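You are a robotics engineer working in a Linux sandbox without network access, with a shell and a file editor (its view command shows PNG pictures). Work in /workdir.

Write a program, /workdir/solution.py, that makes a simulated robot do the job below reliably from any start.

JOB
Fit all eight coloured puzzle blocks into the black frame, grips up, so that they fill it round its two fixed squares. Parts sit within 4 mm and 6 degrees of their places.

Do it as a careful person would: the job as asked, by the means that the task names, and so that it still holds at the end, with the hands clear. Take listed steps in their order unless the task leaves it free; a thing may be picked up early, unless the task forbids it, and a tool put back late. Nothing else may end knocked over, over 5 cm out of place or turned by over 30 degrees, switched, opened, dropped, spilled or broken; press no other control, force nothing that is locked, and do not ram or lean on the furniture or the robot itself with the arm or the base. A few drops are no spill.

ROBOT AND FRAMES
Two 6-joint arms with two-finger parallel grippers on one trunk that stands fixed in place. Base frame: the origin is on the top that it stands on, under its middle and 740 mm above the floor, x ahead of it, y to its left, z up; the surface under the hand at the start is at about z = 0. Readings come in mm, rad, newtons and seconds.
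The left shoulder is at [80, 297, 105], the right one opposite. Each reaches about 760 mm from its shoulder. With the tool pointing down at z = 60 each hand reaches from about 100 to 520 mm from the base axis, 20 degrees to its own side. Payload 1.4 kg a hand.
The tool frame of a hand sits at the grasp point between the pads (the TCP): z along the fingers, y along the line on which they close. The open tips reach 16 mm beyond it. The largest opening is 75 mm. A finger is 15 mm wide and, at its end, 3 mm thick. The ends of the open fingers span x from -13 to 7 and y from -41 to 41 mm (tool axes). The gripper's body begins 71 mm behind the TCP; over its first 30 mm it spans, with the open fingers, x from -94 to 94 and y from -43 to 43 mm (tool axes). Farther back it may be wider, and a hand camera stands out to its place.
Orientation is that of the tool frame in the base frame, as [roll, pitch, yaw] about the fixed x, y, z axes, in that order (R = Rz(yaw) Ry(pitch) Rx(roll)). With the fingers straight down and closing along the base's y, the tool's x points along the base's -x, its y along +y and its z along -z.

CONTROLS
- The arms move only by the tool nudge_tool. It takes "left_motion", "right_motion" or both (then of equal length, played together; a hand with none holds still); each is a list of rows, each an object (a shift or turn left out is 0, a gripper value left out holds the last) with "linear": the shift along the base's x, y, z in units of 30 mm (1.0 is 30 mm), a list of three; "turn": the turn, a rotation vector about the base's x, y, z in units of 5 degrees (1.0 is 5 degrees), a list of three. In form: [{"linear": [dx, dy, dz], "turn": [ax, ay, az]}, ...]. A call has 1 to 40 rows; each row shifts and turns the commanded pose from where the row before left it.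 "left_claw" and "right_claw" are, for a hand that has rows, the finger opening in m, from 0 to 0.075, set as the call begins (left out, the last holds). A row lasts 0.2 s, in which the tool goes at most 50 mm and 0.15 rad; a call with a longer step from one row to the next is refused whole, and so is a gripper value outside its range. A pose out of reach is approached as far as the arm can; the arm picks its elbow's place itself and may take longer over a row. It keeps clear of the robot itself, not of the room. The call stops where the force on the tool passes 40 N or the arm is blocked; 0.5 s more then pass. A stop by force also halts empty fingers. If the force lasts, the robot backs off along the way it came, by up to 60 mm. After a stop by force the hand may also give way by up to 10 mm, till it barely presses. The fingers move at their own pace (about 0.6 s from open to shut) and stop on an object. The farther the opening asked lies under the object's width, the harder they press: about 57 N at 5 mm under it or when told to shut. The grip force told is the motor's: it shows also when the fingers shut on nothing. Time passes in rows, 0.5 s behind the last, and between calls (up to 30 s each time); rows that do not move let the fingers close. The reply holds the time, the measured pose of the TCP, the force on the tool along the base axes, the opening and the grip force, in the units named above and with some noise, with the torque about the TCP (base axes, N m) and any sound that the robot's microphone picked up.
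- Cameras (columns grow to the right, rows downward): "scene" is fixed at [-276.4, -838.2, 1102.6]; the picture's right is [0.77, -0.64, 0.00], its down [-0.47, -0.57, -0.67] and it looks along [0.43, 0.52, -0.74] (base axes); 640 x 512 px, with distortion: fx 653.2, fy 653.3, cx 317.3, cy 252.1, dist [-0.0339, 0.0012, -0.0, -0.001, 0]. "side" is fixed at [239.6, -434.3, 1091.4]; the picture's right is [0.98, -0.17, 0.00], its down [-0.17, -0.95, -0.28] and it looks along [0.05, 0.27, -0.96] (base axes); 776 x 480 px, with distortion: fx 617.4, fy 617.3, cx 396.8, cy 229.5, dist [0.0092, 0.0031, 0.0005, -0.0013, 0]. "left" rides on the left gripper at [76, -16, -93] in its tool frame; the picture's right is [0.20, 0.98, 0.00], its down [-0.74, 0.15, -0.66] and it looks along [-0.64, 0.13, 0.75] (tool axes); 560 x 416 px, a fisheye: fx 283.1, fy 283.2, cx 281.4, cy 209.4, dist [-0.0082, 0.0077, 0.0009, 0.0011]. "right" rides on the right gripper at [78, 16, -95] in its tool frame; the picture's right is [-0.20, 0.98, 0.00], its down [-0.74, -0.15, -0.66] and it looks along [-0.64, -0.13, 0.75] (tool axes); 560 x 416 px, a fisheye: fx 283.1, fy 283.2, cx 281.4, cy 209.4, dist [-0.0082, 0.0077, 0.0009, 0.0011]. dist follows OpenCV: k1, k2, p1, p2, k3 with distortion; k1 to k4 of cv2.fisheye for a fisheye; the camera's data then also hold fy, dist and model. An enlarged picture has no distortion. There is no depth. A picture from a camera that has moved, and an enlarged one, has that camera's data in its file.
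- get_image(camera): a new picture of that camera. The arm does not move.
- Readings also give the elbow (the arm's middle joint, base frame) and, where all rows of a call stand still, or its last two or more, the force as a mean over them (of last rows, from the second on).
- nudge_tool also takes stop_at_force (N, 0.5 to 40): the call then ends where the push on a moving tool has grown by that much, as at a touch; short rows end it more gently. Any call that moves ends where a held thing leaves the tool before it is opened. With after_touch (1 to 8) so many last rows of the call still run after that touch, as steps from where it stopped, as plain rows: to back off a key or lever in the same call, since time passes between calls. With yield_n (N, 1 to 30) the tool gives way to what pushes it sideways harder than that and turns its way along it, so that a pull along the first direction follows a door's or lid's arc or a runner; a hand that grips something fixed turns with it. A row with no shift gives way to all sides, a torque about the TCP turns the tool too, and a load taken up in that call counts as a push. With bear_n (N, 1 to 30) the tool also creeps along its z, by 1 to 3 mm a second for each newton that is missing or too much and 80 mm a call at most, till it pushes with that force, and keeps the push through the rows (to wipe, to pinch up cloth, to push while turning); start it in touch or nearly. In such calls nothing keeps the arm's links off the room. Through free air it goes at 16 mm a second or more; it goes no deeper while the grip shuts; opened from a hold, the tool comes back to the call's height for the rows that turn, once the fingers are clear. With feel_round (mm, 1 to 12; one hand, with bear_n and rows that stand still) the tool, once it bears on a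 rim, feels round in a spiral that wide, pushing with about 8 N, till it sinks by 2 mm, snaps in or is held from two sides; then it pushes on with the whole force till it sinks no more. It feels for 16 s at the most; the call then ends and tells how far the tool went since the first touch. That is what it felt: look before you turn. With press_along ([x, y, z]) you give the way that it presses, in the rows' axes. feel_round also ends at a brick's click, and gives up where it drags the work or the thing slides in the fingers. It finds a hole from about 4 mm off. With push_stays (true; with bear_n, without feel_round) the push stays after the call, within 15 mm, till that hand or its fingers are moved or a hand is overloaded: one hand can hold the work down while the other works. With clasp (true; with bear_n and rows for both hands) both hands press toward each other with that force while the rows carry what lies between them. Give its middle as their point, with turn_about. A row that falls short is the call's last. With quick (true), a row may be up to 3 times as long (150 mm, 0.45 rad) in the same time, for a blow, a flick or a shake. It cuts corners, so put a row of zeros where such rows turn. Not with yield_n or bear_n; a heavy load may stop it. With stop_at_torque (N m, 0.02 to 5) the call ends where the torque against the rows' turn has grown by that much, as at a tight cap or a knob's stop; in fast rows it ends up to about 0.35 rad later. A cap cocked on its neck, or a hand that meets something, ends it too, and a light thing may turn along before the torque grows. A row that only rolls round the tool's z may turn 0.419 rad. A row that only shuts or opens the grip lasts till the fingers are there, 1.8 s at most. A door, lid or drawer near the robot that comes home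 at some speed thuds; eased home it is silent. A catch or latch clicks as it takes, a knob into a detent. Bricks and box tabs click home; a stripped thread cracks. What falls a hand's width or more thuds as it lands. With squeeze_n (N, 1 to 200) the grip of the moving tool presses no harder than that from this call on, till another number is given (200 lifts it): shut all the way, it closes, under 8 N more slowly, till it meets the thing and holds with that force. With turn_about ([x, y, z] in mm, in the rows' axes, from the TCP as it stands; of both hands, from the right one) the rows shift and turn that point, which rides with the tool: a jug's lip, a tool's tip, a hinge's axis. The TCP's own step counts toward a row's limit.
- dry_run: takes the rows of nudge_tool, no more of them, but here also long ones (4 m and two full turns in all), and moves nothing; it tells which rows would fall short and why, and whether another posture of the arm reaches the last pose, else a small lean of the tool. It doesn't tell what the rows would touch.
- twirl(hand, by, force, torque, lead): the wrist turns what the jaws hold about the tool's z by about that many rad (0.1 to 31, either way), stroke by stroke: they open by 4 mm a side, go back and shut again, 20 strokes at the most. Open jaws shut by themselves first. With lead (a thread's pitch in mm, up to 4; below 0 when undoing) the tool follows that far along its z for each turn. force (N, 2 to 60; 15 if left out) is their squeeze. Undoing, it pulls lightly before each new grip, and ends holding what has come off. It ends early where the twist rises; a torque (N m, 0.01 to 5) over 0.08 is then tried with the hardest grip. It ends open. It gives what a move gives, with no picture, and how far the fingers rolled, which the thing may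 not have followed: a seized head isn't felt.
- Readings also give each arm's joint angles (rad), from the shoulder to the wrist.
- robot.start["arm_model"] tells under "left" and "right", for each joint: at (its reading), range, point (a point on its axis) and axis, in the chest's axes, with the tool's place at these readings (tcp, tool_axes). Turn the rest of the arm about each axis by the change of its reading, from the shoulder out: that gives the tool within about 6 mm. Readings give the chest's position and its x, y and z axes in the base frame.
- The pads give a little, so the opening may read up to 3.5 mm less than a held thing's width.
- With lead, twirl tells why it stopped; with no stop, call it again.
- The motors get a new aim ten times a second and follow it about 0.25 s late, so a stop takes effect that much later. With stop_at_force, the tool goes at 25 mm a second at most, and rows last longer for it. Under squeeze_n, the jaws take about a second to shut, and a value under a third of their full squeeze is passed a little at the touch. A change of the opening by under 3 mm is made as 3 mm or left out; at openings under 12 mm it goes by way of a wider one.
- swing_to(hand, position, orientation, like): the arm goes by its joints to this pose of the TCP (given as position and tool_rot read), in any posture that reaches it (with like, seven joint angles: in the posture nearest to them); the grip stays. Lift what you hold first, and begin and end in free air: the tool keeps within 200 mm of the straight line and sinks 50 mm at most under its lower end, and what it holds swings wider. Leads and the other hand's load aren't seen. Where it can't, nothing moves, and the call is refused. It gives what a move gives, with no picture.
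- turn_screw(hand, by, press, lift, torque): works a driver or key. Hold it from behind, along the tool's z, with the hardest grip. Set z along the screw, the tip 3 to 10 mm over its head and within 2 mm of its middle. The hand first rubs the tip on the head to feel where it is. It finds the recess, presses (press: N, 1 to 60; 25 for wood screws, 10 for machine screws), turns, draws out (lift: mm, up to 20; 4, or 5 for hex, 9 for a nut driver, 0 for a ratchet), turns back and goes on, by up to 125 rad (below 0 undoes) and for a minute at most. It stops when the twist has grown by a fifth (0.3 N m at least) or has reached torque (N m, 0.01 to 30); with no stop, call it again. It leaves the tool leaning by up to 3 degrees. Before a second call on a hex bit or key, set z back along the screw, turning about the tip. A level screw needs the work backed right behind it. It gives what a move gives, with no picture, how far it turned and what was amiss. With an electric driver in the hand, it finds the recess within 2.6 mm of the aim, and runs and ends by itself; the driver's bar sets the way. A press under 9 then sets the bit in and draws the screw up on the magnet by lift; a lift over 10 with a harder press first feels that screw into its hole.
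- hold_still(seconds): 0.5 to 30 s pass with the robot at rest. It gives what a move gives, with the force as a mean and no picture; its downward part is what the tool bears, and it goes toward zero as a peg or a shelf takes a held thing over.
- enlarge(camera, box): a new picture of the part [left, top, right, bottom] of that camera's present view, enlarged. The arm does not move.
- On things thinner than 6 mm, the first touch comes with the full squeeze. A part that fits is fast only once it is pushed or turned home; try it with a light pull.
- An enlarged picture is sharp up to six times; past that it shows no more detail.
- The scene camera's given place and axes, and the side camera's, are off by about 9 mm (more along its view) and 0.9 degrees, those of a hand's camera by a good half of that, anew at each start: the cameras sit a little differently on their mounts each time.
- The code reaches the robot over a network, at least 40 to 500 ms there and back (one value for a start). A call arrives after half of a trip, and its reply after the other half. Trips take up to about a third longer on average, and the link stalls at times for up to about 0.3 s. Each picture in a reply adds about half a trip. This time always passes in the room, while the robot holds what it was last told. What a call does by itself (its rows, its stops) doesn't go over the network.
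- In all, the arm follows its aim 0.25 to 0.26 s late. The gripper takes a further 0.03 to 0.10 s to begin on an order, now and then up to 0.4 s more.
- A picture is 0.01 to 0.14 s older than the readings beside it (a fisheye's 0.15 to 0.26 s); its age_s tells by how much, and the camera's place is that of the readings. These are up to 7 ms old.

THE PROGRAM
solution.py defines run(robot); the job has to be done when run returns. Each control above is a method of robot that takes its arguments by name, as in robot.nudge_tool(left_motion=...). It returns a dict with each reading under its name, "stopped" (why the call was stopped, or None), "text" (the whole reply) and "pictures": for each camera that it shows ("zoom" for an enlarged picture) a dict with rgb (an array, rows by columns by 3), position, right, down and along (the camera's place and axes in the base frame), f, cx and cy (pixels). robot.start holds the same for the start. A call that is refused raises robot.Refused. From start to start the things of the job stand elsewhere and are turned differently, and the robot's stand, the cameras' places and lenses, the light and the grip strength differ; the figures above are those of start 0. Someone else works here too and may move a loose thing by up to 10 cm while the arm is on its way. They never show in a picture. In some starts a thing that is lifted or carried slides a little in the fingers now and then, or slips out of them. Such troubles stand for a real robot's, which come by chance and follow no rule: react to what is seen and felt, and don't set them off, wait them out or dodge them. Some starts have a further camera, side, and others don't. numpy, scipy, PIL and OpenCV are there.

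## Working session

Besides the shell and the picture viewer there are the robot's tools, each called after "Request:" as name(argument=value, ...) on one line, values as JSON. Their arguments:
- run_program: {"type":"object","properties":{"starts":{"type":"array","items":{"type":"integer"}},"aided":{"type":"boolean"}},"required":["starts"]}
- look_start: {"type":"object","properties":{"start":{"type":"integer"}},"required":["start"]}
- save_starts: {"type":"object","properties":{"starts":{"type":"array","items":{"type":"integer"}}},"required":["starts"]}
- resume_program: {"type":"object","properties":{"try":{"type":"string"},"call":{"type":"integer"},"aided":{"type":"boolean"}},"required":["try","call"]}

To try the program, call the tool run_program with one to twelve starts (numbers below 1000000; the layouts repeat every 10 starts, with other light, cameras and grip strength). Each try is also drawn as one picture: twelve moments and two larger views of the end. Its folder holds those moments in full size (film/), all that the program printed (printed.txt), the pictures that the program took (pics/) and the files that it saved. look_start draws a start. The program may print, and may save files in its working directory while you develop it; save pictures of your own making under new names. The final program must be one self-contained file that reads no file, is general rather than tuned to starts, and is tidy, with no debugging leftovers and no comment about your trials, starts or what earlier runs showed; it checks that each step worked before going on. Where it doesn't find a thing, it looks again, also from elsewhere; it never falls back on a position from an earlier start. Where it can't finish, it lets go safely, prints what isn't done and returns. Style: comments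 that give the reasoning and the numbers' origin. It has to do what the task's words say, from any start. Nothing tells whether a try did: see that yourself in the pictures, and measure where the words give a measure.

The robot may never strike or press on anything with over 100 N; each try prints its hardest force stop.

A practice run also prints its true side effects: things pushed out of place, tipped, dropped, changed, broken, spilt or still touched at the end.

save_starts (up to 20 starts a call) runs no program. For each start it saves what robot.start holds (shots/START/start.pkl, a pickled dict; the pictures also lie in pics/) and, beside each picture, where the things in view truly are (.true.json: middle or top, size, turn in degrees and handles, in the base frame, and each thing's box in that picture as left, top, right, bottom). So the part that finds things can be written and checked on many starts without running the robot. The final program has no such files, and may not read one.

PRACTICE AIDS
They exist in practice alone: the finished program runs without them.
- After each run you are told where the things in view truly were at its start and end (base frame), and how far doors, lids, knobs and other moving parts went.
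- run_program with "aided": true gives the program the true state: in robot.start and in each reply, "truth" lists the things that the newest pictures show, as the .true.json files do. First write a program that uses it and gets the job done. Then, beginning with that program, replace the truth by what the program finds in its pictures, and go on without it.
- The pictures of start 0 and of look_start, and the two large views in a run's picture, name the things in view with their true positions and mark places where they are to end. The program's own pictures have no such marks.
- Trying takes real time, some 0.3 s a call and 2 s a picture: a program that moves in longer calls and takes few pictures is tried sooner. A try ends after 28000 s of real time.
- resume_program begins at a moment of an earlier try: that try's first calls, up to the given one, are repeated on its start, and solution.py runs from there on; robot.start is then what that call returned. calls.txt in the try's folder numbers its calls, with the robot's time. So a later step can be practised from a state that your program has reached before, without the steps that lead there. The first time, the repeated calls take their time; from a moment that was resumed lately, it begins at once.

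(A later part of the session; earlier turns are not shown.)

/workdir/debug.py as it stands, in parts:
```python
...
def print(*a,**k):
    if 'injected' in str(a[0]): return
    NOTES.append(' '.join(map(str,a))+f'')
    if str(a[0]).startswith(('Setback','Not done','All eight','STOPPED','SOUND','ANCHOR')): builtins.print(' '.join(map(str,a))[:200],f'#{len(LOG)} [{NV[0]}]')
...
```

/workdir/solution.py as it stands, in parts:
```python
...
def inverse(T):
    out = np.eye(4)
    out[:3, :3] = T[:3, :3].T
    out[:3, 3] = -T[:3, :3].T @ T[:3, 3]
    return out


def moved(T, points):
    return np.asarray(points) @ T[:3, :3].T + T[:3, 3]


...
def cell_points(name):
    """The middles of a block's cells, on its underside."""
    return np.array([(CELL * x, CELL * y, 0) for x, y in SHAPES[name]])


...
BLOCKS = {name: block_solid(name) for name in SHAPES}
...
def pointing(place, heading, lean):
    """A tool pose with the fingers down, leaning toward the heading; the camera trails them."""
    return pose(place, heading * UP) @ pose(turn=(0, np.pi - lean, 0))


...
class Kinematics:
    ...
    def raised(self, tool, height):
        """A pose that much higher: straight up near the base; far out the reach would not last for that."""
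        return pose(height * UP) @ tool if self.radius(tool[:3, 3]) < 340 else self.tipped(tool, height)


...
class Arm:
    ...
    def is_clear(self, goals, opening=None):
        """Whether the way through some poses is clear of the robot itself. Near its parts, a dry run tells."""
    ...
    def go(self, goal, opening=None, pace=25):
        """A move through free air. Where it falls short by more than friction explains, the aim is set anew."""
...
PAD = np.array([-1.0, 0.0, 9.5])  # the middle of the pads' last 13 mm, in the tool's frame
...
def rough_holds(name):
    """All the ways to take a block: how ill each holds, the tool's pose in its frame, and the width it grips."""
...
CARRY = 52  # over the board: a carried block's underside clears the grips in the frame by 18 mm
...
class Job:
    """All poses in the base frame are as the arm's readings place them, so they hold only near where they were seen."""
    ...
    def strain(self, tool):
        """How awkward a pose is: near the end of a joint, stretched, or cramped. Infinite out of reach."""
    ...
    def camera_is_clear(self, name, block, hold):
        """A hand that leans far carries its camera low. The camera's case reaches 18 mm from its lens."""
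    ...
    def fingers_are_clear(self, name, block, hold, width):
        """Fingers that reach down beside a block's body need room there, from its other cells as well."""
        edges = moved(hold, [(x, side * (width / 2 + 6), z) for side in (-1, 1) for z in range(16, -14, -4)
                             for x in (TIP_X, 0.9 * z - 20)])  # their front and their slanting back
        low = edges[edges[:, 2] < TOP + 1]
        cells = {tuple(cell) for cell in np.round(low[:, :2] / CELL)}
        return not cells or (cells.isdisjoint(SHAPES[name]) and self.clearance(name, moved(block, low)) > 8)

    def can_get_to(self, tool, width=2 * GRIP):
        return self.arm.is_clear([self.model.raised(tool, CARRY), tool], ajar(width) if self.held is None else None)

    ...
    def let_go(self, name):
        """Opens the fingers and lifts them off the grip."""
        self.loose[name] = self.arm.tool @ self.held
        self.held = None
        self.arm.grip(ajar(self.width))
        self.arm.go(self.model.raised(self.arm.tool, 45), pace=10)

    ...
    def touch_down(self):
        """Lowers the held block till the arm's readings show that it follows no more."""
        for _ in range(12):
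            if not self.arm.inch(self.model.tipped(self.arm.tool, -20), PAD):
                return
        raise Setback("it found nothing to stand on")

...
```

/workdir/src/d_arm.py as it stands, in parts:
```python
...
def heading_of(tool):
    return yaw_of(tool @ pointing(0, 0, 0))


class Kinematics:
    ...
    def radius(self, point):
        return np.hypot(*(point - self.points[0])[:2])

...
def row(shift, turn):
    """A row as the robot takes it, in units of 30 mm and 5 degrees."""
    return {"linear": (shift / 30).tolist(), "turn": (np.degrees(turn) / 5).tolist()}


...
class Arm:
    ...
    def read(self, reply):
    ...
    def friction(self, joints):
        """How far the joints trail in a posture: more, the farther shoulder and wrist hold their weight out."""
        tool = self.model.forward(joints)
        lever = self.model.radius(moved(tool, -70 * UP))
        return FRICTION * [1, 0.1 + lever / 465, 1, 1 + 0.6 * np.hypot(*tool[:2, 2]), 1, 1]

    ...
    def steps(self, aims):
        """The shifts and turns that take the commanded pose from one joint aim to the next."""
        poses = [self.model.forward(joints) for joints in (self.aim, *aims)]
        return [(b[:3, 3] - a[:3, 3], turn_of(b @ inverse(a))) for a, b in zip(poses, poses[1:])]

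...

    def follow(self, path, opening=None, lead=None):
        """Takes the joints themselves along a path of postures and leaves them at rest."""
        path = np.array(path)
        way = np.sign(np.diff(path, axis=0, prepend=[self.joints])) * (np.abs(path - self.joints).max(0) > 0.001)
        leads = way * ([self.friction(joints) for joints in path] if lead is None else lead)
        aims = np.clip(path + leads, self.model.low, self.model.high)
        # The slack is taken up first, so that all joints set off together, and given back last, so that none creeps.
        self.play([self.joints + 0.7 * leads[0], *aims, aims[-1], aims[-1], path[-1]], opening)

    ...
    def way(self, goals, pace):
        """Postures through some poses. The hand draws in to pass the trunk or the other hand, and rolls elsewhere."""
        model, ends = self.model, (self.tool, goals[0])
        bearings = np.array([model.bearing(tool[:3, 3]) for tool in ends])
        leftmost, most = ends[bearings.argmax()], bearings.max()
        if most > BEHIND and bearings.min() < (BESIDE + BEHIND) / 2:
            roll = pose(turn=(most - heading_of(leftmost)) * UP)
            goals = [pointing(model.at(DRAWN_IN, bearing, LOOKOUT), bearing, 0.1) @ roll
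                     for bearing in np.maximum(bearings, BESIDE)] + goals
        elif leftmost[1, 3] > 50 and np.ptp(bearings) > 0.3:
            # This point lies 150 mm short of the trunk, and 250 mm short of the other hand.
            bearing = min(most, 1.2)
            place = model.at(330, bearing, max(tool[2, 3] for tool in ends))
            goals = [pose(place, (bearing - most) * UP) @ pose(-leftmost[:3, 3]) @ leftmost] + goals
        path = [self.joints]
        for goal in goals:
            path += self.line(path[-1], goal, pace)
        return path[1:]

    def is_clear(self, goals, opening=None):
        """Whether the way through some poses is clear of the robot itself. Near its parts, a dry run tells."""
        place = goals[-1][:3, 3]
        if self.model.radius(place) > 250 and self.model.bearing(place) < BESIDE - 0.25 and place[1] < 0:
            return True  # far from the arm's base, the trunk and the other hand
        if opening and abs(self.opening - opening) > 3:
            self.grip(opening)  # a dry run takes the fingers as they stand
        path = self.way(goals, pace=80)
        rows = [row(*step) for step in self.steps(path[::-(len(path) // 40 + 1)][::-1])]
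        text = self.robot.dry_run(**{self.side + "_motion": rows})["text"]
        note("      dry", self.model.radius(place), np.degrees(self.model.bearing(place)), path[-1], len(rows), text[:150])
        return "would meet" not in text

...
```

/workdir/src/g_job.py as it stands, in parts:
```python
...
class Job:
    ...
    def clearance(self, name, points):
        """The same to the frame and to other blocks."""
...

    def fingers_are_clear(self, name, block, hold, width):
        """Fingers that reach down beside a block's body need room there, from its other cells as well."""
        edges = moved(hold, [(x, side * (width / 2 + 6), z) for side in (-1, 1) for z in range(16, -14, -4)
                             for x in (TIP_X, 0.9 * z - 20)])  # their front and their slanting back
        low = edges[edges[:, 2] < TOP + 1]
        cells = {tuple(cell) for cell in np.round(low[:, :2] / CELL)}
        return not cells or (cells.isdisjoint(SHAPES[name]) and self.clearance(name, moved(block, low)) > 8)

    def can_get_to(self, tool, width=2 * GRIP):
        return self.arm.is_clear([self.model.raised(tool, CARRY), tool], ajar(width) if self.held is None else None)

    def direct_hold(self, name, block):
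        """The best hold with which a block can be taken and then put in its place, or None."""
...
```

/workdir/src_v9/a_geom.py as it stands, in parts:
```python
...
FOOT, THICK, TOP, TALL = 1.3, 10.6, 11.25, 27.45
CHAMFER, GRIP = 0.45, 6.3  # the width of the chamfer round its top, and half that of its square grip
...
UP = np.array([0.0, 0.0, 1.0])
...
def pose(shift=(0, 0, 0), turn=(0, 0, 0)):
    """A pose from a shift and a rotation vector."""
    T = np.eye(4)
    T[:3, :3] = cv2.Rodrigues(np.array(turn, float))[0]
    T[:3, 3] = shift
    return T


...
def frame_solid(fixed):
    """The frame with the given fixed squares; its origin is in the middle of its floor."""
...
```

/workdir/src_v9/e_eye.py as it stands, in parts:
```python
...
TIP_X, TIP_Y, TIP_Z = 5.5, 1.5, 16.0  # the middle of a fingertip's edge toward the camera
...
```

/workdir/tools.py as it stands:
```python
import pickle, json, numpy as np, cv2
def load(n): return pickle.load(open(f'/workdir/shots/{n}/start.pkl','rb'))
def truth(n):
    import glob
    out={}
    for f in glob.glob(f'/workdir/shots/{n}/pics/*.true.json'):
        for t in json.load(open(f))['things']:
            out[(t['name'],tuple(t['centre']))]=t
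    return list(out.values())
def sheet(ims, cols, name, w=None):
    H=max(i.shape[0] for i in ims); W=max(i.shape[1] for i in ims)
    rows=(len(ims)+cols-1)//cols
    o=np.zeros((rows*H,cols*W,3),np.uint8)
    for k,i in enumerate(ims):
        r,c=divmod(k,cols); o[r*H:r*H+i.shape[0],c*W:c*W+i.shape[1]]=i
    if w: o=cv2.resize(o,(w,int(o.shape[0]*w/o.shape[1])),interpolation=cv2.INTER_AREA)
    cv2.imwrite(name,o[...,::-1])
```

```bash
cd /workdir && python3 - <<'E'
def sub(p,pairs):
    s=open(p).read()
    for a,b in pairs:
        assert s.count(a)==1,(s.count(a),a)
        s=s.replace(a,b)
    open(p,'w').write(s)
sub('src/d_arm.py',[
('''    def follow(self, path, opening=None, lead=None):
        """Takes the joints themselves along a path of postures and leaves them at rest."""
        path = np.array(path)
        way = np.sign(np.diff(path, axis=0, prepend=[self.joints])) * (np.abs(path - self.joints).max(0) > 0.001)
        leads = way * ([self.friction(joints) for joints in path] if lead is None else lead)
''','''    def leads(self, path, lead=None):
        """How far the aims have to run ahead of a path of postures."""
        way = np.sign(np.diff(path, axis=0, prepend=[self.joints])) * (np.abs(path - self.joints).max(0) > 0.001)
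        return way * ([self.friction(joints) for joints in path] if lead is None else lead)

    def follow(self, path, opening=None, lead=None):
        """Takes the joints themselves along a path of postures and leaves them at rest."""
        leads = self.leads(path, lead)
'''),
('''        return path[1:]
''','''        return np.array(path[1:])
'''),
('''        rows = [row(*step) for step in self.steps(path[::-(len(path) // 40 + 1)][::-1])]
''','''        aims = path + self.leads(path)  # it is the aims that the robot keeps clear of itself
        rows = [row(*step) for step in self.steps(aims[::-(len(aims) // 40 + 1)][::-1])]
''')])
E
cat > pinch.py <<'E'

# practice only: each block is first taken by its body
_choose=Job.choose_hold; _take=Job.take; DONE={}; RNG=[]; PICK={}
def choose_hold(self,name,block):
    if not RNG: RNG.append(np.random.default_rng(int(self.robot.start['pictures']['scene']['rgb'].sum())))
    if name in DONE: return _choose(self,name,block)
    hs=[h for h in rough_holds(name) if h[2]>15]
    r=self.model.radius(block[:3,3])
    for k in RNG[0].permutation(len(hs)):
        c,hold,w=hs[k]; T=block@hold
        if r<450 and hold[2,0]<-.42: continue
        if self.camera_is_clear(name,block,hold) and self.fingers_are_clear(name,block,hold,w) and self.strain(T)<(.3 if r<550 else .45) and self.can_get_to(T,w):
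            print('PINCH',name,round(r),w,np.degrees(np.arcsin(hold[2,0])).round(),moved(hold,PAD).round(),np.degrees(heading_of(hold)).round())
            return hold,w,False
    return _choose(self,name,block)
def take(self,name,block):
    try: return _take(self,name,block)
    finally:
        if self.held is not None or self.tries[name]>=2: DONE[name]=1
Job.choose_hold=choose_hold; Job.take=take
def next_block(self,last):
    w=[n for n in BLOCKS if n not in DONE and n in self.loose]
    return min(w,key=lambda n:self.model.radius(self.loose[n][:3,3]),default=None)
Job.next_block=next_block
E
cat src/[a-y]_*.py debug.py pinch.py > solution.py; python3 -c "import solution"
```

```text
(no output)
```

Request:
run_program(starts=[235,233,230,238], aided=true)

```text
start 235: the program ran to its end; ended at 631 s after 289 calls; force stops 0; side effects: none; picture: runs/044_start235/film.png
truly, at the start (base frame, mm): puzzle block middle [193.0, -18.0, 22.0], turned 66.0 degrees; puzzle block middle [484.0, -158.0, 22.0], turned -9.0 degrees; puzzle block middle [537.0, -400.0, 22.0], turned -137.0 degrees; puzzle block middle [72.0, -140.0, 21.0], turned -94.0 degrees; puzzle block middle [563.0, -236.0, 22.0], turned -65.0 degrees; puzzle block middle [557.0, -488.0, 22.0], turned -1.0 degrees; puzzle block middle [208.0, -247.0, 22.0], turned -69.0 degrees; puzzle block middle [626.0, -320.0, 22.0], turned 109.0 degrees; orange t-shirt middle [307.0, 210.0, 35.0], its own corners (two of the hem, then the upper outer ends) [[247.0, 164.0, 2.0], [295.0, 227.0, 2.0], [392.0, 148.0, 1.0], [209.0, 229.0, 1.0]], the middle of its top edge [412.0, 229.0, 2.0], 17% lying open; puzzle frame middle [378.0, -237.0, 16.0], turned -45.0 degrees; puzzle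 board middle [378.0, -237.0, 7.0], turned -45.0 degrees
truly, at the end (base frame, mm): puzzle block middle [183.0, -43.0, 22.0], turned -31.0 degrees; puzzle block middle [431.0, -380.0, 22.0], turned 106.0 degrees; puzzle block middle [481.0, -435.0, 22.0], turned -152.0 degrees; puzzle block middle [296.0, -47.0, 22.0], turned 150.0 degrees; puzzle block middle [491.0, -322.0, 22.0], turned -150.0 degrees; puzzle block middle [331.0, -96.0, 22.0], turned 60.0 degrees; puzzle block middle [242.0, -139.0, 22.0], turned -135.0 degrees; puzzle block middle [242.0, 17.0, 22.0], turned -121.0 degrees; puzzle frame middle [378.0, -237.0, 16.0], turned -45.0 degrees; puzzle board middle [378.0, -237.0, 7.0], turned -45.0 degrees; orange t-shirt middle [307.0, 210.0, 35.0], its own corners (two of the hem, then the upper outer ends) [[247.0, 164.0, 2.0], [295.0, 227.0, 2.0], [392.0, 148.0, 1.0], [209.0, 229.0, 1.0]], the middle of its top edge [412.0, 229.0, 2.0], 17% lying open
Setback with the green block: the fingers do not get to it #108 [21]
Not done: red, orange, yellow, green, teal, blue, purple, white not in the frame. #289 [49]

start 233: the program ran to its end; ended at 693 s after 318 calls; force stops 0; side effects: none; picture: runs/044_start233/film.png
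truly, at the start (base frame, mm): puzzle block middle [361.0, 164.0, 20.0], turned -172.0 degrees; puzzle block middle [401.0, -45.0, 22.0], turned 95.0 degrees; puzzle block middle [258.0, -390.0, 22.0], turned 167.0 degrees; puzzle block middle [290.0, 140.0, 22.0], turned 101.0 degrees; puzzle block middle [291.0, -51.0, 22.0], turned 171.0 degrees; puzzle block middle [291.0, -489.0, 22.0], turned -120.0 degrees; puzzle block middle [156.0, -177.0, 22.0], turned -22.0 degrees; puzzle block middle [405.0, -493.0, 22.0], turned 69.0 degrees; puzzle frame middle [300.0, -185.0, 16.0], turned -90.0 degrees; puzzle board middle [300.0, -185.0, 7.0], turned -90.0 degrees; orange t-shirt middle [566.0, 181.0, 35.0], its own corners (two of the hem, then the upper outer ends) [[491.0, 191.0, 2.0], [569.0, 202.0, 2.0], [582.0, 77.0, 1.0], [510.0, 264.0, 1.0]], the middle of its top edge [653.0, 121.0, 2.0], 17% lying open; green t-shirt middle [567.0, -554.0, 38.0], its own corners (two of the hem, then the upper outer ends) [[589.0, -611.0, 2.0], [553.0, -556.0, 1.0], [585.0, -456.0, 1.0], [620.0, -536.0, 1.0]], the middle of its top edge [572.0, -526.0, 64.0], 16% lying open
truly, at the end (base frame, mm): puzzle block middle [220.0, 90.0, 22.0], turned -121.0 degrees; puzzle block middle [376.0, -341.0, 22.0], turned 132.0 degrees; puzzle block middle [287.0, -381.0, 22.0], turned -105.0 degrees; puzzle block middle [282.0, -33.0, 22.0], turned 61.0 degrees; puzzle block middle [329.0, 36.0, 22.0], turned 75.0 degrees; puzzle block middle [233.0, -453.0, 22.0], turned 135.0 degrees; puzzle block middle [212.0, 22.0, 22.0], turned -30.0 degrees; puzzle block middle [376.0, -444.0, 22.0], turned -45.0 degrees; puzzle frame middle [300.0, -185.0, 16.0], turned -90.0 degrees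; puzzle board middle [300.0, -185.0, 7.0], turned -90.0 degrees; orange t-shirt middle [566.0, 181.0, 35.0], its own corners (two of the hem, then the upper outer ends) [[491.0, 191.0, 2.0], [569.0, 202.0, 2.0], [582.0, 77.0, 1.0], [510.0, 264.0, 1.0]], the middle of its top edge [653.0, 121.0, 2.0], 17% lying open
Setback with the purple block: the fingers missed it #26 [7]
Setback with the yellow block: the hand does not get over it #144 [32]
Not done: red, orange, yellow, green, teal, blue, purple, white not in the frame. #318 [60]

start 230: the program ran to its end; ended at 618 s after 297 calls; force stops 0; side effects: none; picture: runs/044_start230/film.png
truly, at the start (base frame, mm): puzzle block middle [173.0, 62.0, 19.0], turned -70.0 degrees; puzzle block middle [469.0, -132.0, 22.0], turned 59.0 degrees; puzzle block middle [319.0, -368.0, 22.0], turned -107.0 degrees; puzzle block middle [93.0, -161.0, 21.0], turned 99.0 degrees; puzzle block middle [588.0, -319.0, 22.0], turned -7.0 degrees; puzzle block middle [406.0, -385.0, 22.0], turned -137.0 degrees; puzzle block middle [291.0, 15.0, 22.0], turned -53.0 degrees; puzzle block middle [632.0, -471.0, 20.0], turned 18.0 degrees; puzzle frame middle [378.0, -237.0, 16.0], turned -45.0 degrees; puzzle board middle [378.0, -237.0, 7.0], turned -45.0 degrees; orange t-shirt middle [307.0, 210.0, 35.0], its own corners (two of the hem, then the upper outer ends) [[247.0, 164.0, 2.0], [295.0, 227.0, 2.0], [392.0, 148.0, 1.0], [209.0, 229.0, 1.0]], the middle of its top edge [412.0, 229.0, 2.0], 17% lying open; green t-shirt middle [828.0, -309.0, 38.0], its own corners (two of the hem, then the upper outer ends) [[884.0, -333.0, 2.0], [820.0, -321.0, 1.0], [771.0, -227.0, 1.0], [852.0, -259.0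, 1.0]], the middle of its top edge [812.0, -285.0, 64.0], 16% lying open
truly, at the end (base frame, mm): puzzle block middle [189.0, -7.0, 22.0], turned -164.0 degrees; puzzle block middle [332.0, -84.0, 22.0], turned 30.0 degrees; puzzle block middle [473.0, -440.0, 22.0], turned -138.0 degrees; puzzle block middle [143.0, -91.0, 22.0], turned 151.0 degrees; puzzle block middle [493.0, -320.0, 22.0], turned -14.0 degrees; puzzle block middle [251.0, -154.0, 22.0], turned -135.0 degrees; puzzle block middle [273.0, -8.0, 22.0], turned -90.0 degrees; puzzle block middle [377.0, -417.0, 22.0], turned 39.0 degrees; puzzle frame middle [378.0, -237.0, 16.0], turned -45.0 degrees; puzzle board middle [378.0, -237.0, 7.0], turned -45.0 degrees; orange t-shirt middle [307.0, 210.0, 35.0], its own corners (two of the hem, then the upper outer ends) [[247.0, 164.0, 2.0], [295.0, 227.0, 2.0], [392.0, 148.0, 1.0], [209.0, 229.0, 1.0]], the middle of its top edge [412.0, 229.0, 2.0], 17% lying open
Not done: red, orange, yellow, green, teal, blue, purple, white not in the frame. #297 [43]

start 238: the program ran to its end; ended at 720 s after 328 calls; force stops 0; side effects: none; picture: runs/044_start238/film.png
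truly, at the start (base frame, mm): puzzle block middle [156.0, 32.0, 22.0], turned -57.0 degrees; puzzle block middle [344.0, -22.0, 22.0], turned -122.0 degrees; puzzle block middle [255.0, -315.0, 22.0], turned 69.0 degrees; puzzle block middle [125.0, -73.0, 22.0], turned -149.0 degrees; puzzle block middle [474.0, -136.0, 22.0], turned 10.0 degrees; puzzle block middle [549.0, -417.0, 22.0], turned 81.0 degrees; puzzle block middle [197.0, -180.0, 22.0], turned 100.0 degrees; puzzle block middle [355.0, -400.0, 22.0], turned 136.0 degrees; puzzle frame middle [378.0, -237.0, 16.0], turned -45.0 degrees; puzzle board middle [378.0, -237.0, 7.0], turned -45.0 degrees; orange t-shirt middle [307.0, 210.0, 35.0], its own corners (two of the hem, then the upper outer ends) [[247.0, 164.0, 2.0], [295.0, 227.0, 2.0], [392.0, 148.0, 1.0], [209.0, 229.0, 1.0]], the middle of its top edge [412.0, 229.0, 2.0], 17% lying open; green t-shirt middle [828.0, -309.0, 38.0], its own corners (two of the hem, then the upper outer ends) [[884.0, -333.0, 2.0], [820.0, -321.0, 1.0], [771.0, -227.0, 1.0], [852.0, -259.0, 1.0]], the middle of its top edge [812.0, -285.0, 64.0], 16% lying open
truly, at the end (base frame, mm): puzzle block middle [152.0, 29.0, 19.0], turned -52.0 degrees; puzzle block middle [258.0, 9.0, 22.0], turned 149.0 degrees; puzzle block middle [301.0, -99.0, 22.0], turned -16.0 degrees; puzzle block middle [150.0, -80.0, 22.0], turned -75.0 degrees; puzzle block middle [482.0, -330.0, 22.0], turned -150.0 degrees; puzzle block middle [205.0, -54.0, 22.0], turned -46.0 degrees; puzzle block middle [237.0, -163.0, 22.0], turned 117.0 degrees; puzzle block middle [429.0, -397.0, 22.0], turned 164.0 degrees; puzzle frame middle [378.0, -237.0, 16.0], turned -45.0 degrees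; puzzle board middle [378.0, -237.0, 7.0], turned -45.0 degrees; orange t-shirt middle [307.0, 210.0, 35.0], its own corners (two of the hem, then the upper outer ends) [[247.0, 164.0, 2.0], [295.0, 227.0, 2.0], [392.0, 148.0, 1.0], [209.0, 229.0, 1.0]], the middle of its top edge [412.0, 229.0, 2.0], 17% lying open
Setback with the purple block: it is no longer where it was #49 [10]
Setback with the purple block: it is not as it should be in the fingers #75 [17]
Setback with the red block: the fingers do not get to it #185 [34]
Setback with the red block: the fingers missed it #212 [40]
Setback with the yellow block: the fingers do not get to it #257 [51]
Not done: red, orange, yellow, green, teal, blue, purple, white not in the frame. #328 [64]
```

```bash
cd /workdir && for s in 235 233 238; do echo == $s; grep -v "dry\|   go\|TEXT\|inspect\|BLOCK" runs/044_start$s/notes.txt | awk '/PINCH/{buf=""} {buf=buf"\n"substr($0,1,130)} /Setback/{print buf; buf=""}' | awk '/inch/{n++; if(n%3) next} {print}'; done; grep -h "PINCH\|gripped\|held" runs/044_start230/notes.txt
```

```text
== 235

PINCH green 443 19.18 -8.0 [20. 20. 10.] -90.0
   [20] close gre 0.86/166
take 47.61 [2.89 5.34 4.06 0.28 0.12 0.37] #102
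   [21] close gre 0.69/130
take 7 [1.55 3.8  3.13 0.06 0.51 0.05] #105
      inch [  0.    23.1    0.   -15.32 -14.34  -0.  ] [ 4.4  36.52 12.8  28.09 20.81 11.6 ] #107
at grip [ 0.01 -3.42 -9.46 -0.69 -1.17  0.23] #108
Setback with the green block: the fingers do not get to it
== 233

PINCH purple 166 19.18 24.0 [-37. -19.  10.] 12.0
   [6] close pur 0.87/119
take 47.18 [2.56 2.31 1.47 0.63 0.19 0.3 ] #19
   [7] close pur 0.82/141
take 7 [0.15 0.46 0.47 0.01 0.17 0.3 ] #23
      inch [ 0. -0.  0.  0. -0. -0.] [ 4.4   9.12 12.8  15.95 12.66  8.46] #25
at grip [-0.25  0.1   0.35  1.3   1.53  0.64] #25
gripped 10.10 #26
Setback with the purple block: the fingers missed it

PINCH yellow 347 19.18 32.0 [ 24. -20.  10.] 0.0
   [27] close yel 0.92/106
take 47.05 [1.81 2.39 6.81 0.33 1.13 0.64] #130
   [28] close yel 0.89/165
take 7 [7.13 0.54 4.22 0.34 1.19 1.16] #133
   [29] close yel 0.91/163
take 7 [7.39 0.19 4.3  0.47 1.38 1.05] #135
   [30] close yel 0.89/152
take 7 [7.66 0.3  4.56 0.4  1.98 0.79] #138
   [31] close yel 0.90/153
take 7 [7.71 0.55 4.51 0.47 1.97 0.83] #141
   [32] close yel 0.89/153
take 7 [7.78 0.76 4.52 0.47 2.   0.69] #144
Setback with the yellow block: the hand does not get over it
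== 238

PINCH purple 208 59.18 -12.0 [-20. -20.  10.] -78.0
   [10] close pur 0.00/197
Setback with the purple block: it is no longer where it was

PINCH purple 254 19.18 -16.0 [-0. 21. 11.] -78.0
   [15] close pur 0.78/177
take 46.91 [0.76 3.69 2.93 0.21 0.4  0.34] #62
   [16] close pur 0.77/150
take 7 [2.61 2.32 0.64 0.13 0.11 0.35] #66
      inch [ 0.   -6.15  0.    0.    2.47  0.  ] [ 4.4   6.73 12.8   8.95 14.11 12.7 ] #68
      inch [0.   5.67 0.   0.   0.   0.  ] [ 4.4  12.49 12.8   8.95 19.79 12.7 ] #71
at grip [-0.62  0.55 -0.64  1.3   1.6  -0.56] #72
gripped 18.20 #73
   [17] close pur 0.13/95
Setback with the purple block: it is not as it should be in the fingers

PINCH red 370 19.18 -16.0 [-19.  -0.  11.] 180.0
   [33] close red 0.79/148
take 46.91 [3.38 1.16 2.91 0.46 0.24 0.79] #176
   [34] close red 0.88/176
take 7 [3.53 2.83 0.83 0.51 0.26 0.12] #180
      inch [ 0.   18.51  0.    2.77 -0.    6.32] [ 4.4  22.98 12.8   9.97 10.09 11.6 ] #181
      inch [ 0.   20.43  0.    2.99  6.42  0.  ] [ 4.4  34.77 12.8   9.97 15.14 10.59] #184
at grip [-2.82 -1.12 -6.3   0.19 -0.07 -0.03] #185
Setback with the red block: the fingers do not get to it

PINCH red 374 19.18 -24.0 [-0. 22. 11.] -78.0
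   [39] close red 0.89/202
take 46.37 [0.29 6.17 0.09 0.13 0.37 0.43] #203
   [40] close red 0.78/147
take 7 [2.02 3.66 0.23 0.17 0.15 0.28] #207
      inch [ 0.   10.66  0.    6.25 -4.99  0.  ] [ 4.4  29.92 12.8  17.87 12.9   9.57] #209
at grip [ 1.29 -1.12 -2.91 -0.13  0.54 -0.1 ] #211
gripped 0.00 #212
Setback with the red block: the fingers missed it

PINCH yellow 456 19.18 -4.0 [0. 1. 9.] 78.0
   [50] close yel 0.85/190
take 48.01 [5.5  5.06 2.89 0.59 1.27 0.49] #250
   [51] close yel 0.83/218
take 7 [0.98 3.35 1.58 2.97 2.62 0.26] #253
      inch [  0.    19.05   0.     8.47 -16.75  -4.82] [ 4.4  30.11 12.8  15.13 17.81 11.98] #254
at grip [ 0.06 -2.18 -3.49  2.67 -3.16 -0.29] #257
Setback with the yellow block: the fingers do not get to it
PINCH orange 155 39.18 8.0 [-22.  10.  10.] -168.0
gripped 40.00 #36
held [ 3.22  1.87  0.13  1.76 -0.6   1.79] #38
PINCH blue 258 39.18 -24.0 [ 18. -10.  11.] -12.0
gripped 40.70 #68
held [ 1.93  0.65  0.1  -0.44  0.1  -3.29] #70
PINCH white 360 19.18 -0.0 [-1.  0.  9.] 168.0
gripped 18.10 #107
held [  2.34  -1.26  -0.13  -0.77   0.3  -12.26] #109
PINCH purple 386 59.18 16.0 [-3.  0. 10.] 180.0
gripped 58.50 #148
held [-0.39  0.35  0.56 -0.1  -0.14  0.1 ] #150
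PINCH red 392 19.18 -24.0 [-0. 22. 11.] -78.0
gripped 18.10 #176
held [ 3.21 -1.72  0.27 -1.15  1.76 10.9 ] #178
PINCH green 444 59.18 -12.0 [-0.  0. 10.] -78.0
gripped 58.50 #212
held [ 1.02 -4.54 -0.02  1.09  0.31 11.87] #214
PINCH yellow 530 59.18 -24.0 [-2. -0. 11.] 12.0
gripped 61.00 #244
held [-0.06  0.4   0.28 -0.19 -0.09  0.11] #246
PINCH teal 609 19.18 -58.0 [45. -0. 11.] 180.0
gripped 17.80 #277
held [ 0.22  0.17 -0.86  0.07  0.02 -0.01] #279
```

```bash
cd /workdir && python3 -c "
from tools import *
fs=['044_start235/ov/021','044_start233/ov/007','044_start238/ov/016','044_start238/ov/017','044_start238/ov/034','044_start238/ov/040','044_start238/ov/051','044_start233/ov/029']
ims=[cv2.imread('runs/'+f+'.jpg')[...,::-1] for f in fs]
sheet(ims,4,'tmp_a.png',1800)"
```

```text
(no output)
```

View /workdir/tmp_a.png

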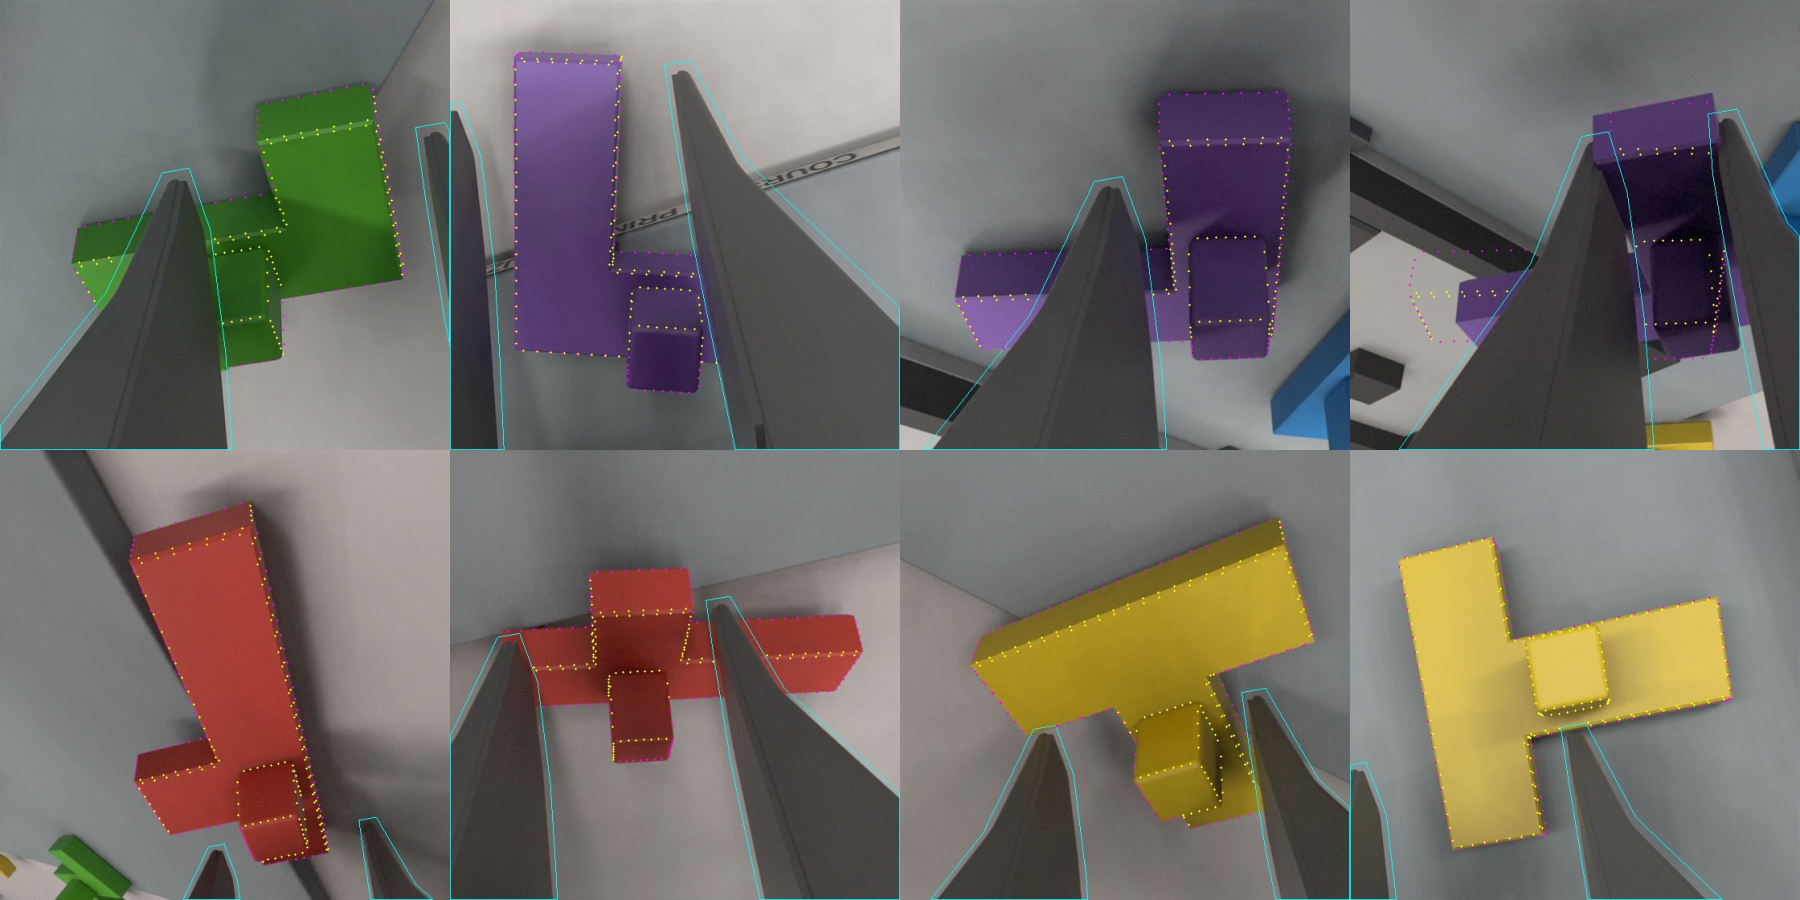

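```bash
cd /workdir && python3 - <<'E'
s=open('src/g_job.py').read()
a=s.index('    def fingers_are_clear('); b=s.index('    def can_get_to(')
s=s[:a]+'''    def fingers_are_clear(self, name, block, hold, width):
        """Fingers that reach down beside a block's body need room there, from its other cells and its grip too."""
        if width == 2 * GRIP:
            return True
        # Points on their way as they shut, from their front to their slanting back.
        points = moved(hold, [(x, side * (width / 2 + out), z) for side in (-1, 1) for out in (5, 10, 15)
                              for z in range(16, -30, -4) for x in np.linspace(TIP_X, 0.9 * z - 20, 8)])
        low, high = BLOCKS[name].boxes.transpose(1, 0, 2)
        meets = ((points[:, None] > low - 1) & (points[:, None] < high + 1)).all(2).any()
        return not meets and self.clearance(name, moved(block, points[points[:, 2] < TOP])) > 3

'''+s[b:]
open('src/g_job.py','w').write(s)
E
cat > t42.py <<'E'
from dev import *
class R: pass
r=R(); r.start=load(4); r.Refused=Exception; job=Job(r); m=job.model
job.puzzle=type('P',(),{'solid':frame_solid([])})(); job.site=pose([400,0,0])
import collections
for n in BLOCKS:
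    t=time.time(); hs=[h for h in rough_holds(n) if h[2]>15 and h[1][2,0]>-.3]
    ok=collections.Counter((tuple(moved(h[1],16*UP)[:2].round().astype(int).tolist()),int(round(np.degrees(heading_of(h[1]))/90)%4)) for h in hs if job.fingers_are_clear(n,np.eye(4),h[1],h[2]))
    print(n,len(hs),dict(ok),'%.1f'%(time.time()-t))
E
sh build.sh; python3 t42.py
```

```text
red 270 {((0, 10), 2): 24, ((-20, 0), 2): 18, ((-20, 0), 0): 7, ((20, 0), 2): 7, ((20, 0), 0): 15, ((40, 0), 2): 18, ((40, 0), 0): 27, ((0, 20), 1): 9, ((0, 20), 3): 3, ((0, 10), 0): 24} 0.6
orange 324 {((0, 0), 2): 3, ((0, 0), 0): 3, ((0, 0), 1): 21, ((-20, 10), 2): 27, ((20, 10), 2): 23, ((0, 0), 3): 27, ((-20, 20), 1): 18, ((-20, 20), 3): 1, ((-20, 10), 0): 23, ((20, 20), 1): 18, ((20, 20), 3): 1, ((20, 10), 0): 27} 0.7
yellow 324 {((0, 0), 1): 9, ((0, 0), 3): 3, ((0, 20), 1): 27, ((0, 20), 3): 20, ((0, 0), 0): 24, ((0, -20), 1): 27, ((-20, -20), 2): 18, ((-20, -20), 0): 1, ((0, 0), 2): 24, ((20, -20), 2): 1, ((0, -20), 3): 27, ((20, -20), 0): 18} 0.7
green 324 {((0, 0), 2): 7, ((0, 0), 0): 7, ((0, 0), 1): 24, ((-20, -10), 0): 22, ((20, 10), 2): 22, ((0, 0), 3): 24, ((20, 20), 1): 18, ((20, 20), 3): 1, ((20, 10), 0): 27, ((-20, -20), 1): 1, ((-20, -10), 2): 27, ((-20, -20), 3): 18} 0.7
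teal 324 {((20, 0), 1): 18, ((0, -10), 0): 24, ((20, 0), 2): 7, ((20, 0), 0): 15, ((40, 0), 2): 18, ((20, 0), 3): 9, ((40, 0), 0): 27, ((0, -10), 2): 24, ((-10, -20), 3): 18, ((-10, -20), 1): 9, ((-20, -20), 2): 18, ((-20, -20), 0): 1} 0.7
blue 270 {((0, -10), 0): 21, ((0, 0), 1): 27, ((-20, 0), 2): 18, ((-20, 0), 0): 7, ((0, 0), 3): 24, ((20, -10), 0): 27, ((10, -20), 1): 9, ((0, -10), 2): 24, ((20, -10), 2): 21, ((10, -20), 3): 18} 0.6
purple 324 {((0, 0), 1): 15, ((0, 0), 3): 7, ((0, 20), 1): 27, ((0, 20), 3): 20, ((0, 0), 0): 27, ((0, 0), 2): 24, ((-20, -20), 3): 27, ((-20, -20), 2): 15, ((-20, -20), 0): 1, ((-20, -20), 1): 24, ((-40, -20), 2): 27, ((-40, -20), 0): 16} 0.8
white 270 {((0, 0), 2): 15, ((0, 0), 0): 7, ((20, -10), 0): 27, ((-20, 0), 2): 21, ((-20, 0), 0): 20, ((-40, 0), 2): 27, ((-40, 0), 0): 19, ((20, -20), 1): 1, ((20, -10), 2): 24, ((20, -20), 3): 18} 0.7
```

```bash
cd /workdir && cat > near2.py <<'E'

# practice only: each block is first parked with its grip tight against the base plate
_choose=Job.choose_hold; _set=Job.set_down; _fit=Job.fit_in; STAGE={}; RNG=[]
def choose_hold(self,name,block):
    if not RNG: RNG.append(np.random.default_rng(int(self.robot.start['pictures']['scene']['rgb'].sum())))
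    if name in STAGE or self.model.radius(block[:3,3])>470: return _choose(self,name,block)
    hs=[h for h in rough_holds(name) if h[2]>15 and abs(h[1][2,0])<.3]
    hs.sort(key=lambda h:moved(inverse(h[1]),[0,0,0])[0]*-1+RNG[0].uniform(0,8)+30*h[0])
    for c,hold,w in hs:
        T=block@hold
        if moved(inverse(hold),[0,0,0])[0]>8 and self.camera_is_clear(name,block,hold) and self.fingers_are_clear(name,block,hold,w) and self.strain(T)<.3 and self.can_get_to(T,w):
            return hold,w,False
    return _choose(self,name,block)
def set_down(self,name):
    if name in STAGE or self.width<15: return _set(self,name)
    STAGE[name]=1; m=self.model; rng=RNG[0]; b0=rng.uniform(40,125); n=0
    for k in range(4000):
        r,b=100+k/60+rng.uniform(0,8),np.radians(b0+rng.uniform(-8,8)); h=b+np.radians(rng.uniform(-70,70))
        at=pose(m.at(r,b,4),(h-heading_of(inverse(self.held)))*UP)
        lean=np.radians(rng.choice([0,-8,-16]))
        askew=inverse(self.held); goal=at@pointing(moved(askew,PAD),heading_of(askew),lean)@pose(-PAD)
        c=moved(at,BLOCKS[name].corners).reshape(-1,3)
        if ((np.abs(c[:,0]-60)<37)&(np.abs(c[:,1]+300)<102)).any() or np.hypot(*(c[:,:2]-[60,-200]).T).min()<25: continue
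        if self.clearance(name,moved(at,cell_points(name)))<25 or self.strain(goal)>.6: continue
        n+=1
        if n>120: return _set(self,name)
        if self.arm.is_clear([m.raised(goal,CARRY+10),goal]): break
    else: return _set(self,name)
    print('NEAR',name,round(r),round(np.degrees(b)),round(np.degrees(h-b)),n)
    self.arm.go(m.raised(goal,CARRY+10)); self.arm.go(m.raised(goal,CARRY+10)); self.arm.go(m.raised(goal,18),pace=8)
    self.touch_down(); self.let_go(name); self.tries[name]=0
def fit_in(self,name):
    STAGE[name]=2; _fit(self,name)
def next_block(self,last):
    w=[n for n in BLOCKS if n not in self.placed and n in self.loose and self.tries[n]<9 and (n in STAGE or self.model.radius(self.loose[n][:3,3])<470)]
    return last if last in w else min(w,key=lambda n:self.model.radius(self.loose[n][:3,3]),default=None)
Job.choose_hold=choose_hold; Job.set_down=set_down; Job.fit_in=fit_in; Job.next_block=next_block
E
cat src/[a-y]_*.py debug.py near2.py > solution.py; python3 -c "import solution"
```

```text
(no output)
```

Request:
run_program(starts=[243,248,240], aided=true)

```text
start 243: the program ran to its end; ended at 10373 s after 15846 calls; force stops 0; side effects: none; picture: runs/045_start243/film.png
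truly, at the start (base frame, mm): puzzle block middle [361.0, 164.0, 20.0], turned -172.0 degrees; puzzle block middle [401.0, -45.0, 22.0], turned 95.0 degrees; puzzle block middle [258.0, -390.0, 22.0], turned 167.0 degrees; puzzle block middle [290.0, 140.0, 22.0], turned 101.0 degrees; puzzle block middle [291.0, -51.0, 22.0], turned 171.0 degrees; puzzle block middle [291.0, -489.0, 22.0], turned -120.0 degrees; puzzle block middle [156.0, -177.0, 22.0], turned -22.0 degrees; puzzle block middle [405.0, -493.0, 22.0], turned 69.0 degrees; puzzle frame middle [300.0, -185.0, 16.0], turned -90.0 degrees; puzzle board middle [300.0, -185.0, 7.0], turned -90.0 degrees; orange t-shirt middle [566.0, 181.0, 35.0], its own corners (two of the hem, then the upper outer ends) [[491.0, 191.0, 2.0], [569.0, 202.0, 2.0], [582.0, 77.0, 1.0], [510.0, 264.0, 1.0]], the middle of its top edge [653.0, 121.0, 2.0], 17% lying open; green t-shirt middle [567.0, -554.0, 38.0], its own corners (two of the hem, then the upper outer ends) [[589.0, -611.0, 2.0], [553.0, -556.0, 1.0], [585.0, -456.0, 1.0], [620.0, -536.0, 1.0]], the middle of its top edge [572.0, -526.0, 64.0], 16% lying open
truly, at the end (base frame, mm): puzzle block middle [361.0, 165.0, 20.0], turned -173.0 degrees; puzzle block middle [330.0, -164.0, 29.0], turned 91.0 degrees; puzzle block middle [340.0, -205.0, 28.0], turned -89.0 degrees; puzzle block middle [290.0, 140.0, 22.0], turned 101.0 degrees; puzzle block middle [117.0, -249.0, 14.0], turned 16.0 degrees; puzzle block middle [280.0, -196.0, 30.0], turned -89.0 degrees; puzzle block middle [270.0, -226.0, 31.0], turned -88.0 degrees; puzzle block middle [113.0, -205.0, 22.0], turned -72.0 degrees; puzzle frame middle [299.0, -185.0, 19.0], turned -89.0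 degrees; puzzle board middle [300.0, -185.0, 7.0], turned -90.0 degrees; orange t-shirt middle [566.0, 181.0, 35.0], its own corners (two of the hem, then the upper outer ends) [[491.0, 191.0, 2.0], [569.0, 202.0, 2.0], [582.0, 77.0, 1.0], [510.0, 264.0, 1.0]], the middle of its top edge [653.0, 121.0, 2.0], 17% lying open
Setback with the blue block: the robot itself is in the arm's way #413 [32]
Setback with the yellow block: the fingers do not get to it #1222 [84]
Setback with the yellow block: the fingers do not get to it #1667 [91]
Setback with the yellow block: the fingers do not get to it #2173 [98]
Setback with the yellow block: the fingers do not get to it #2735 [105]
Setback with the yellow block: the fingers do not get to it #3343 [112]
Setback with the yellow block: the fingers do not get to it #3954 [119]
Setback with the yellow block: the fingers do not get to it #4575 [126]
Setback with the yellow block: the fingers do not get to it #5195 [133]
Setback with the yellow block: the fingers do not get to it #5814 [140]
STOPPED 5859 stopped in row 2 (right hand): the arm was blocked (hand on the robot's body); the commanded pose is now the measured one #5859 [147]
Setback with the teal block: stopped in row 2 (right hand): the arm was blocked (hand on the robot's body); the commanded pose is now the measured one #5859 [147]
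Setback with the teal block: it is out of reach #7081 [152]
Setback with the teal block: it is out of reach #8290 [157]
Setback with the teal block: it is out of reach #9519 [162]
Setback with the teal block: it is out of reach #10745 [167]
Setback with the teal block: it is out of reach #11968 [172]
Setback with the teal block: it is out of reach #13193 [177]
Setback with the teal block: it is out of reach #14418 [182]
Setback with the teal block: it is out of reach #15639 [187]
Setback: not seen in its place: purple, white #15736 [208]
Not done: red, orange, yellow, teal not in the frame. #15846 [235]

start 248: the program ran to its end; ended at 7713 s after 14594 calls; force stops 0; side effects: none; picture: runs/045_start248/film.png
truly, at the start (base frame, mm): puzzle block middle [156.0, 32.0, 22.0], turned -57.0 degrees; puzzle block middle [344.0, -22.0, 22.0], turned -122.0 degrees; puzzle block middle [255.0, -315.0, 22.0], turned 69.0 degrees; puzzle block middle [125.0, -73.0, 22.0], turned -149.0 degrees; puzzle block middle [474.0, -136.0, 22.0], turned 10.0 degrees; puzzle block middle [549.0, -417.0, 22.0], turned 81.0 degrees; puzzle block middle [197.0, -180.0, 22.0], turned 100.0 degrees; puzzle block middle [355.0, -400.0, 22.0], turned 136.0 degrees; puzzle frame middle [378.0, -237.0, 16.0], turned -45.0 degrees; puzzle board middle [378.0, -237.0, 7.0], turned -45.0 degrees; orange t-shirt middle [307.0, 210.0, 35.0], its own corners (two of the hem, then the upper outer ends) [[247.0, 164.0, 2.0], [295.0, 227.0, 2.0], [392.0, 148.0, 1.0], [209.0, 229.0, 1.0]], the middle of its top edge [412.0, 229.0, 2.0], 17% lying open; green t-shirt middle [828.0, -309.0, 38.0], its own corners (two of the hem, then the upper outer ends) [[884.0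, -333.0, 2.0], [820.0, -321.0, 1.0], [771.0, -227.0, 1.0], [852.0, -259.0, 1.0]], the middle of its top edge [812.0, -285.0, 64.0], 16% lying open
truly, at the end (base frame, mm): puzzle block middle [358.0, -188.0, 27.0], turned -45.0 degrees; puzzle block middle [103.0, -212.0, 14.0], turned 173.0 degrees; puzzle block middle [422.0, -223.0, 27.0], turned -45.0 degrees; puzzle block middle [436.0, -252.0, 27.0], turned -45.0 degrees; puzzle block middle [18.0, -185.0, 22.0], turned 10.0 degrees; puzzle block middle [549.0, -418.0, 22.0], turned 81.0 degrees; puzzle block middle [387.0, -287.0, 27.0], turned -45.0 degrees; puzzle block middle [344.0, -258.0, 27.0], turned -44.0 degrees; puzzle frame middle [379.0, -238.0, 16.0], turned -45.0 degrees; puzzle board middle [378.0, -238.0, 7.0], turned -45.0 degrees; orange t-shirt middle [307.0, 210.0, 35.0], its own corners (two of the hem, then the upper outer ends) [[247.0, 164.0, 2.0], [295.0, 227.0, 2.0], [392.0, 148.0, 1.0], [209.0, 229.0, 1.0]], the middle of its top edge [412.0, 229.0, 2.0], 17% lying open
Setback with the teal block: the fingers do not get to it #1820 [82]
Setback with the teal block: the fingers do not get to it #2439 [90]
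Setback with the teal block: the fingers do not get to it #2923 [97]
Setback with the green block: the fingers do not get to it #5751 [150]
Setback with the green block: the fingers do not get to it #6232 [156]
Setback with the green block: the fingers do not get to it #7271 [163]
Setback with the green block: the fingers do not get to it #8371 [170]
Setback with the green block: the fingers do not get to it #9544 [177]
Setback with the green block: the fingers do not get to it #10776 [184]
Setback with the green block: the fingers do not get to it #12017 [191]
Setback with the green block: the fingers do not get to it #13266 [198]
Setback with the green block: the fingers do not get to it #14519 [205]
Setback with the yellow block: it is not to be seen #14586 [214]
Not done: yellow, green, white not in the frame. #14594 [217]

start 240: the program ran to its end; ended at 2491 s after 2478 calls; force stops 0; side effects: none; picture: runs/045_start240/film.png
truly, at the start (base frame, mm): puzzle block middle [173.0, 62.0, 19.0], turned -70.0 degrees; puzzle block middle [469.0, -132.0, 22.0], turned 59.0 degrees; puzzle block middle [319.0, -368.0, 22.0], turned -107.0 degrees; puzzle block middle [93.0, -161.0, 21.0], turned 99.0 degrees; puzzle block middle [588.0, -319.0, 22.0], turned -7.0 degrees; puzzle block middle [406.0, -385.0, 22.0], turned -137.0 degrees; puzzle block middle [291.0, 15.0, 22.0], turned -53.0 degrees; puzzle block middle [632.0, -471.0, 20.0], turned 18.0 degrees; puzzle frame middle [378.0, -237.0, 16.0], turned -45.0 degrees; puzzle board middle [378.0, -237.0, 7.0], turned -45.0 degrees; orange t-shirt middle [307.0, 210.0, 35.0], its own corners (two of the hem, then the upper outer ends) [[247.0, 164.0, 2.0], [295.0, 227.0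, 2.0], [392.0, 148.0, 1.0], [209.0, 229.0, 1.0]], the middle of its top edge [412.0, 229.0, 2.0], 17% lying open; green t-shirt middle [828.0, -309.0, 38.0], its own corners (two of the hem, then the upper outer ends) [[884.0, -333.0, 2.0], [820.0, -321.0, 1.0], [771.0, -227.0, 1.0], [852.0, -259.0, 1.0]], the middle of its top edge [812.0, -285.0, 64.0], 16% lying open
truly, at the end (base frame, mm): puzzle block middle [357.0, -188.0, 27.0], turned -45.0 degrees; puzzle block middle [386.0, -201.0, 27.0], turned -45.0 degrees; puzzle block middle [421.0, -222.0, 27.0], turned -45.0 degrees; puzzle block middle [435.0, -251.0, 27.0], turned -46.0 degrees; puzzle block middle [587.0, -319.0, 22.0], turned -7.0 degrees; puzzle block middle [372.0, -258.0, 27.0], turned -45.0 degrees; puzzle block middle [385.0, -287.0, 27.0], turned -46.0 degrees; puzzle block middle [632.0, -471.0, 20.0], turned 18.0 degrees; puzzle frame middle [378.0, -237.0, 16.0], turned -45.0 degrees; puzzle board middle [378.0, -237.0, 7.0], turned -45.0 degrees; orange t-shirt middle [307.0, 210.0, 35.0], its own corners (two of the hem, then the upper outer ends) [[247.0, 164.0, 2.0], [295.0, 227.0, 2.0], [392.0, 148.0, 1.0], [209.0, 229.0, 1.0]], the middle of its top edge [412.0, 229.0, 2.0], 17% lying open
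Setback with the red block: the fingers do not get to it #1720 [106]
Not done: yellow, teal not in the frame. #2478 [146]
```

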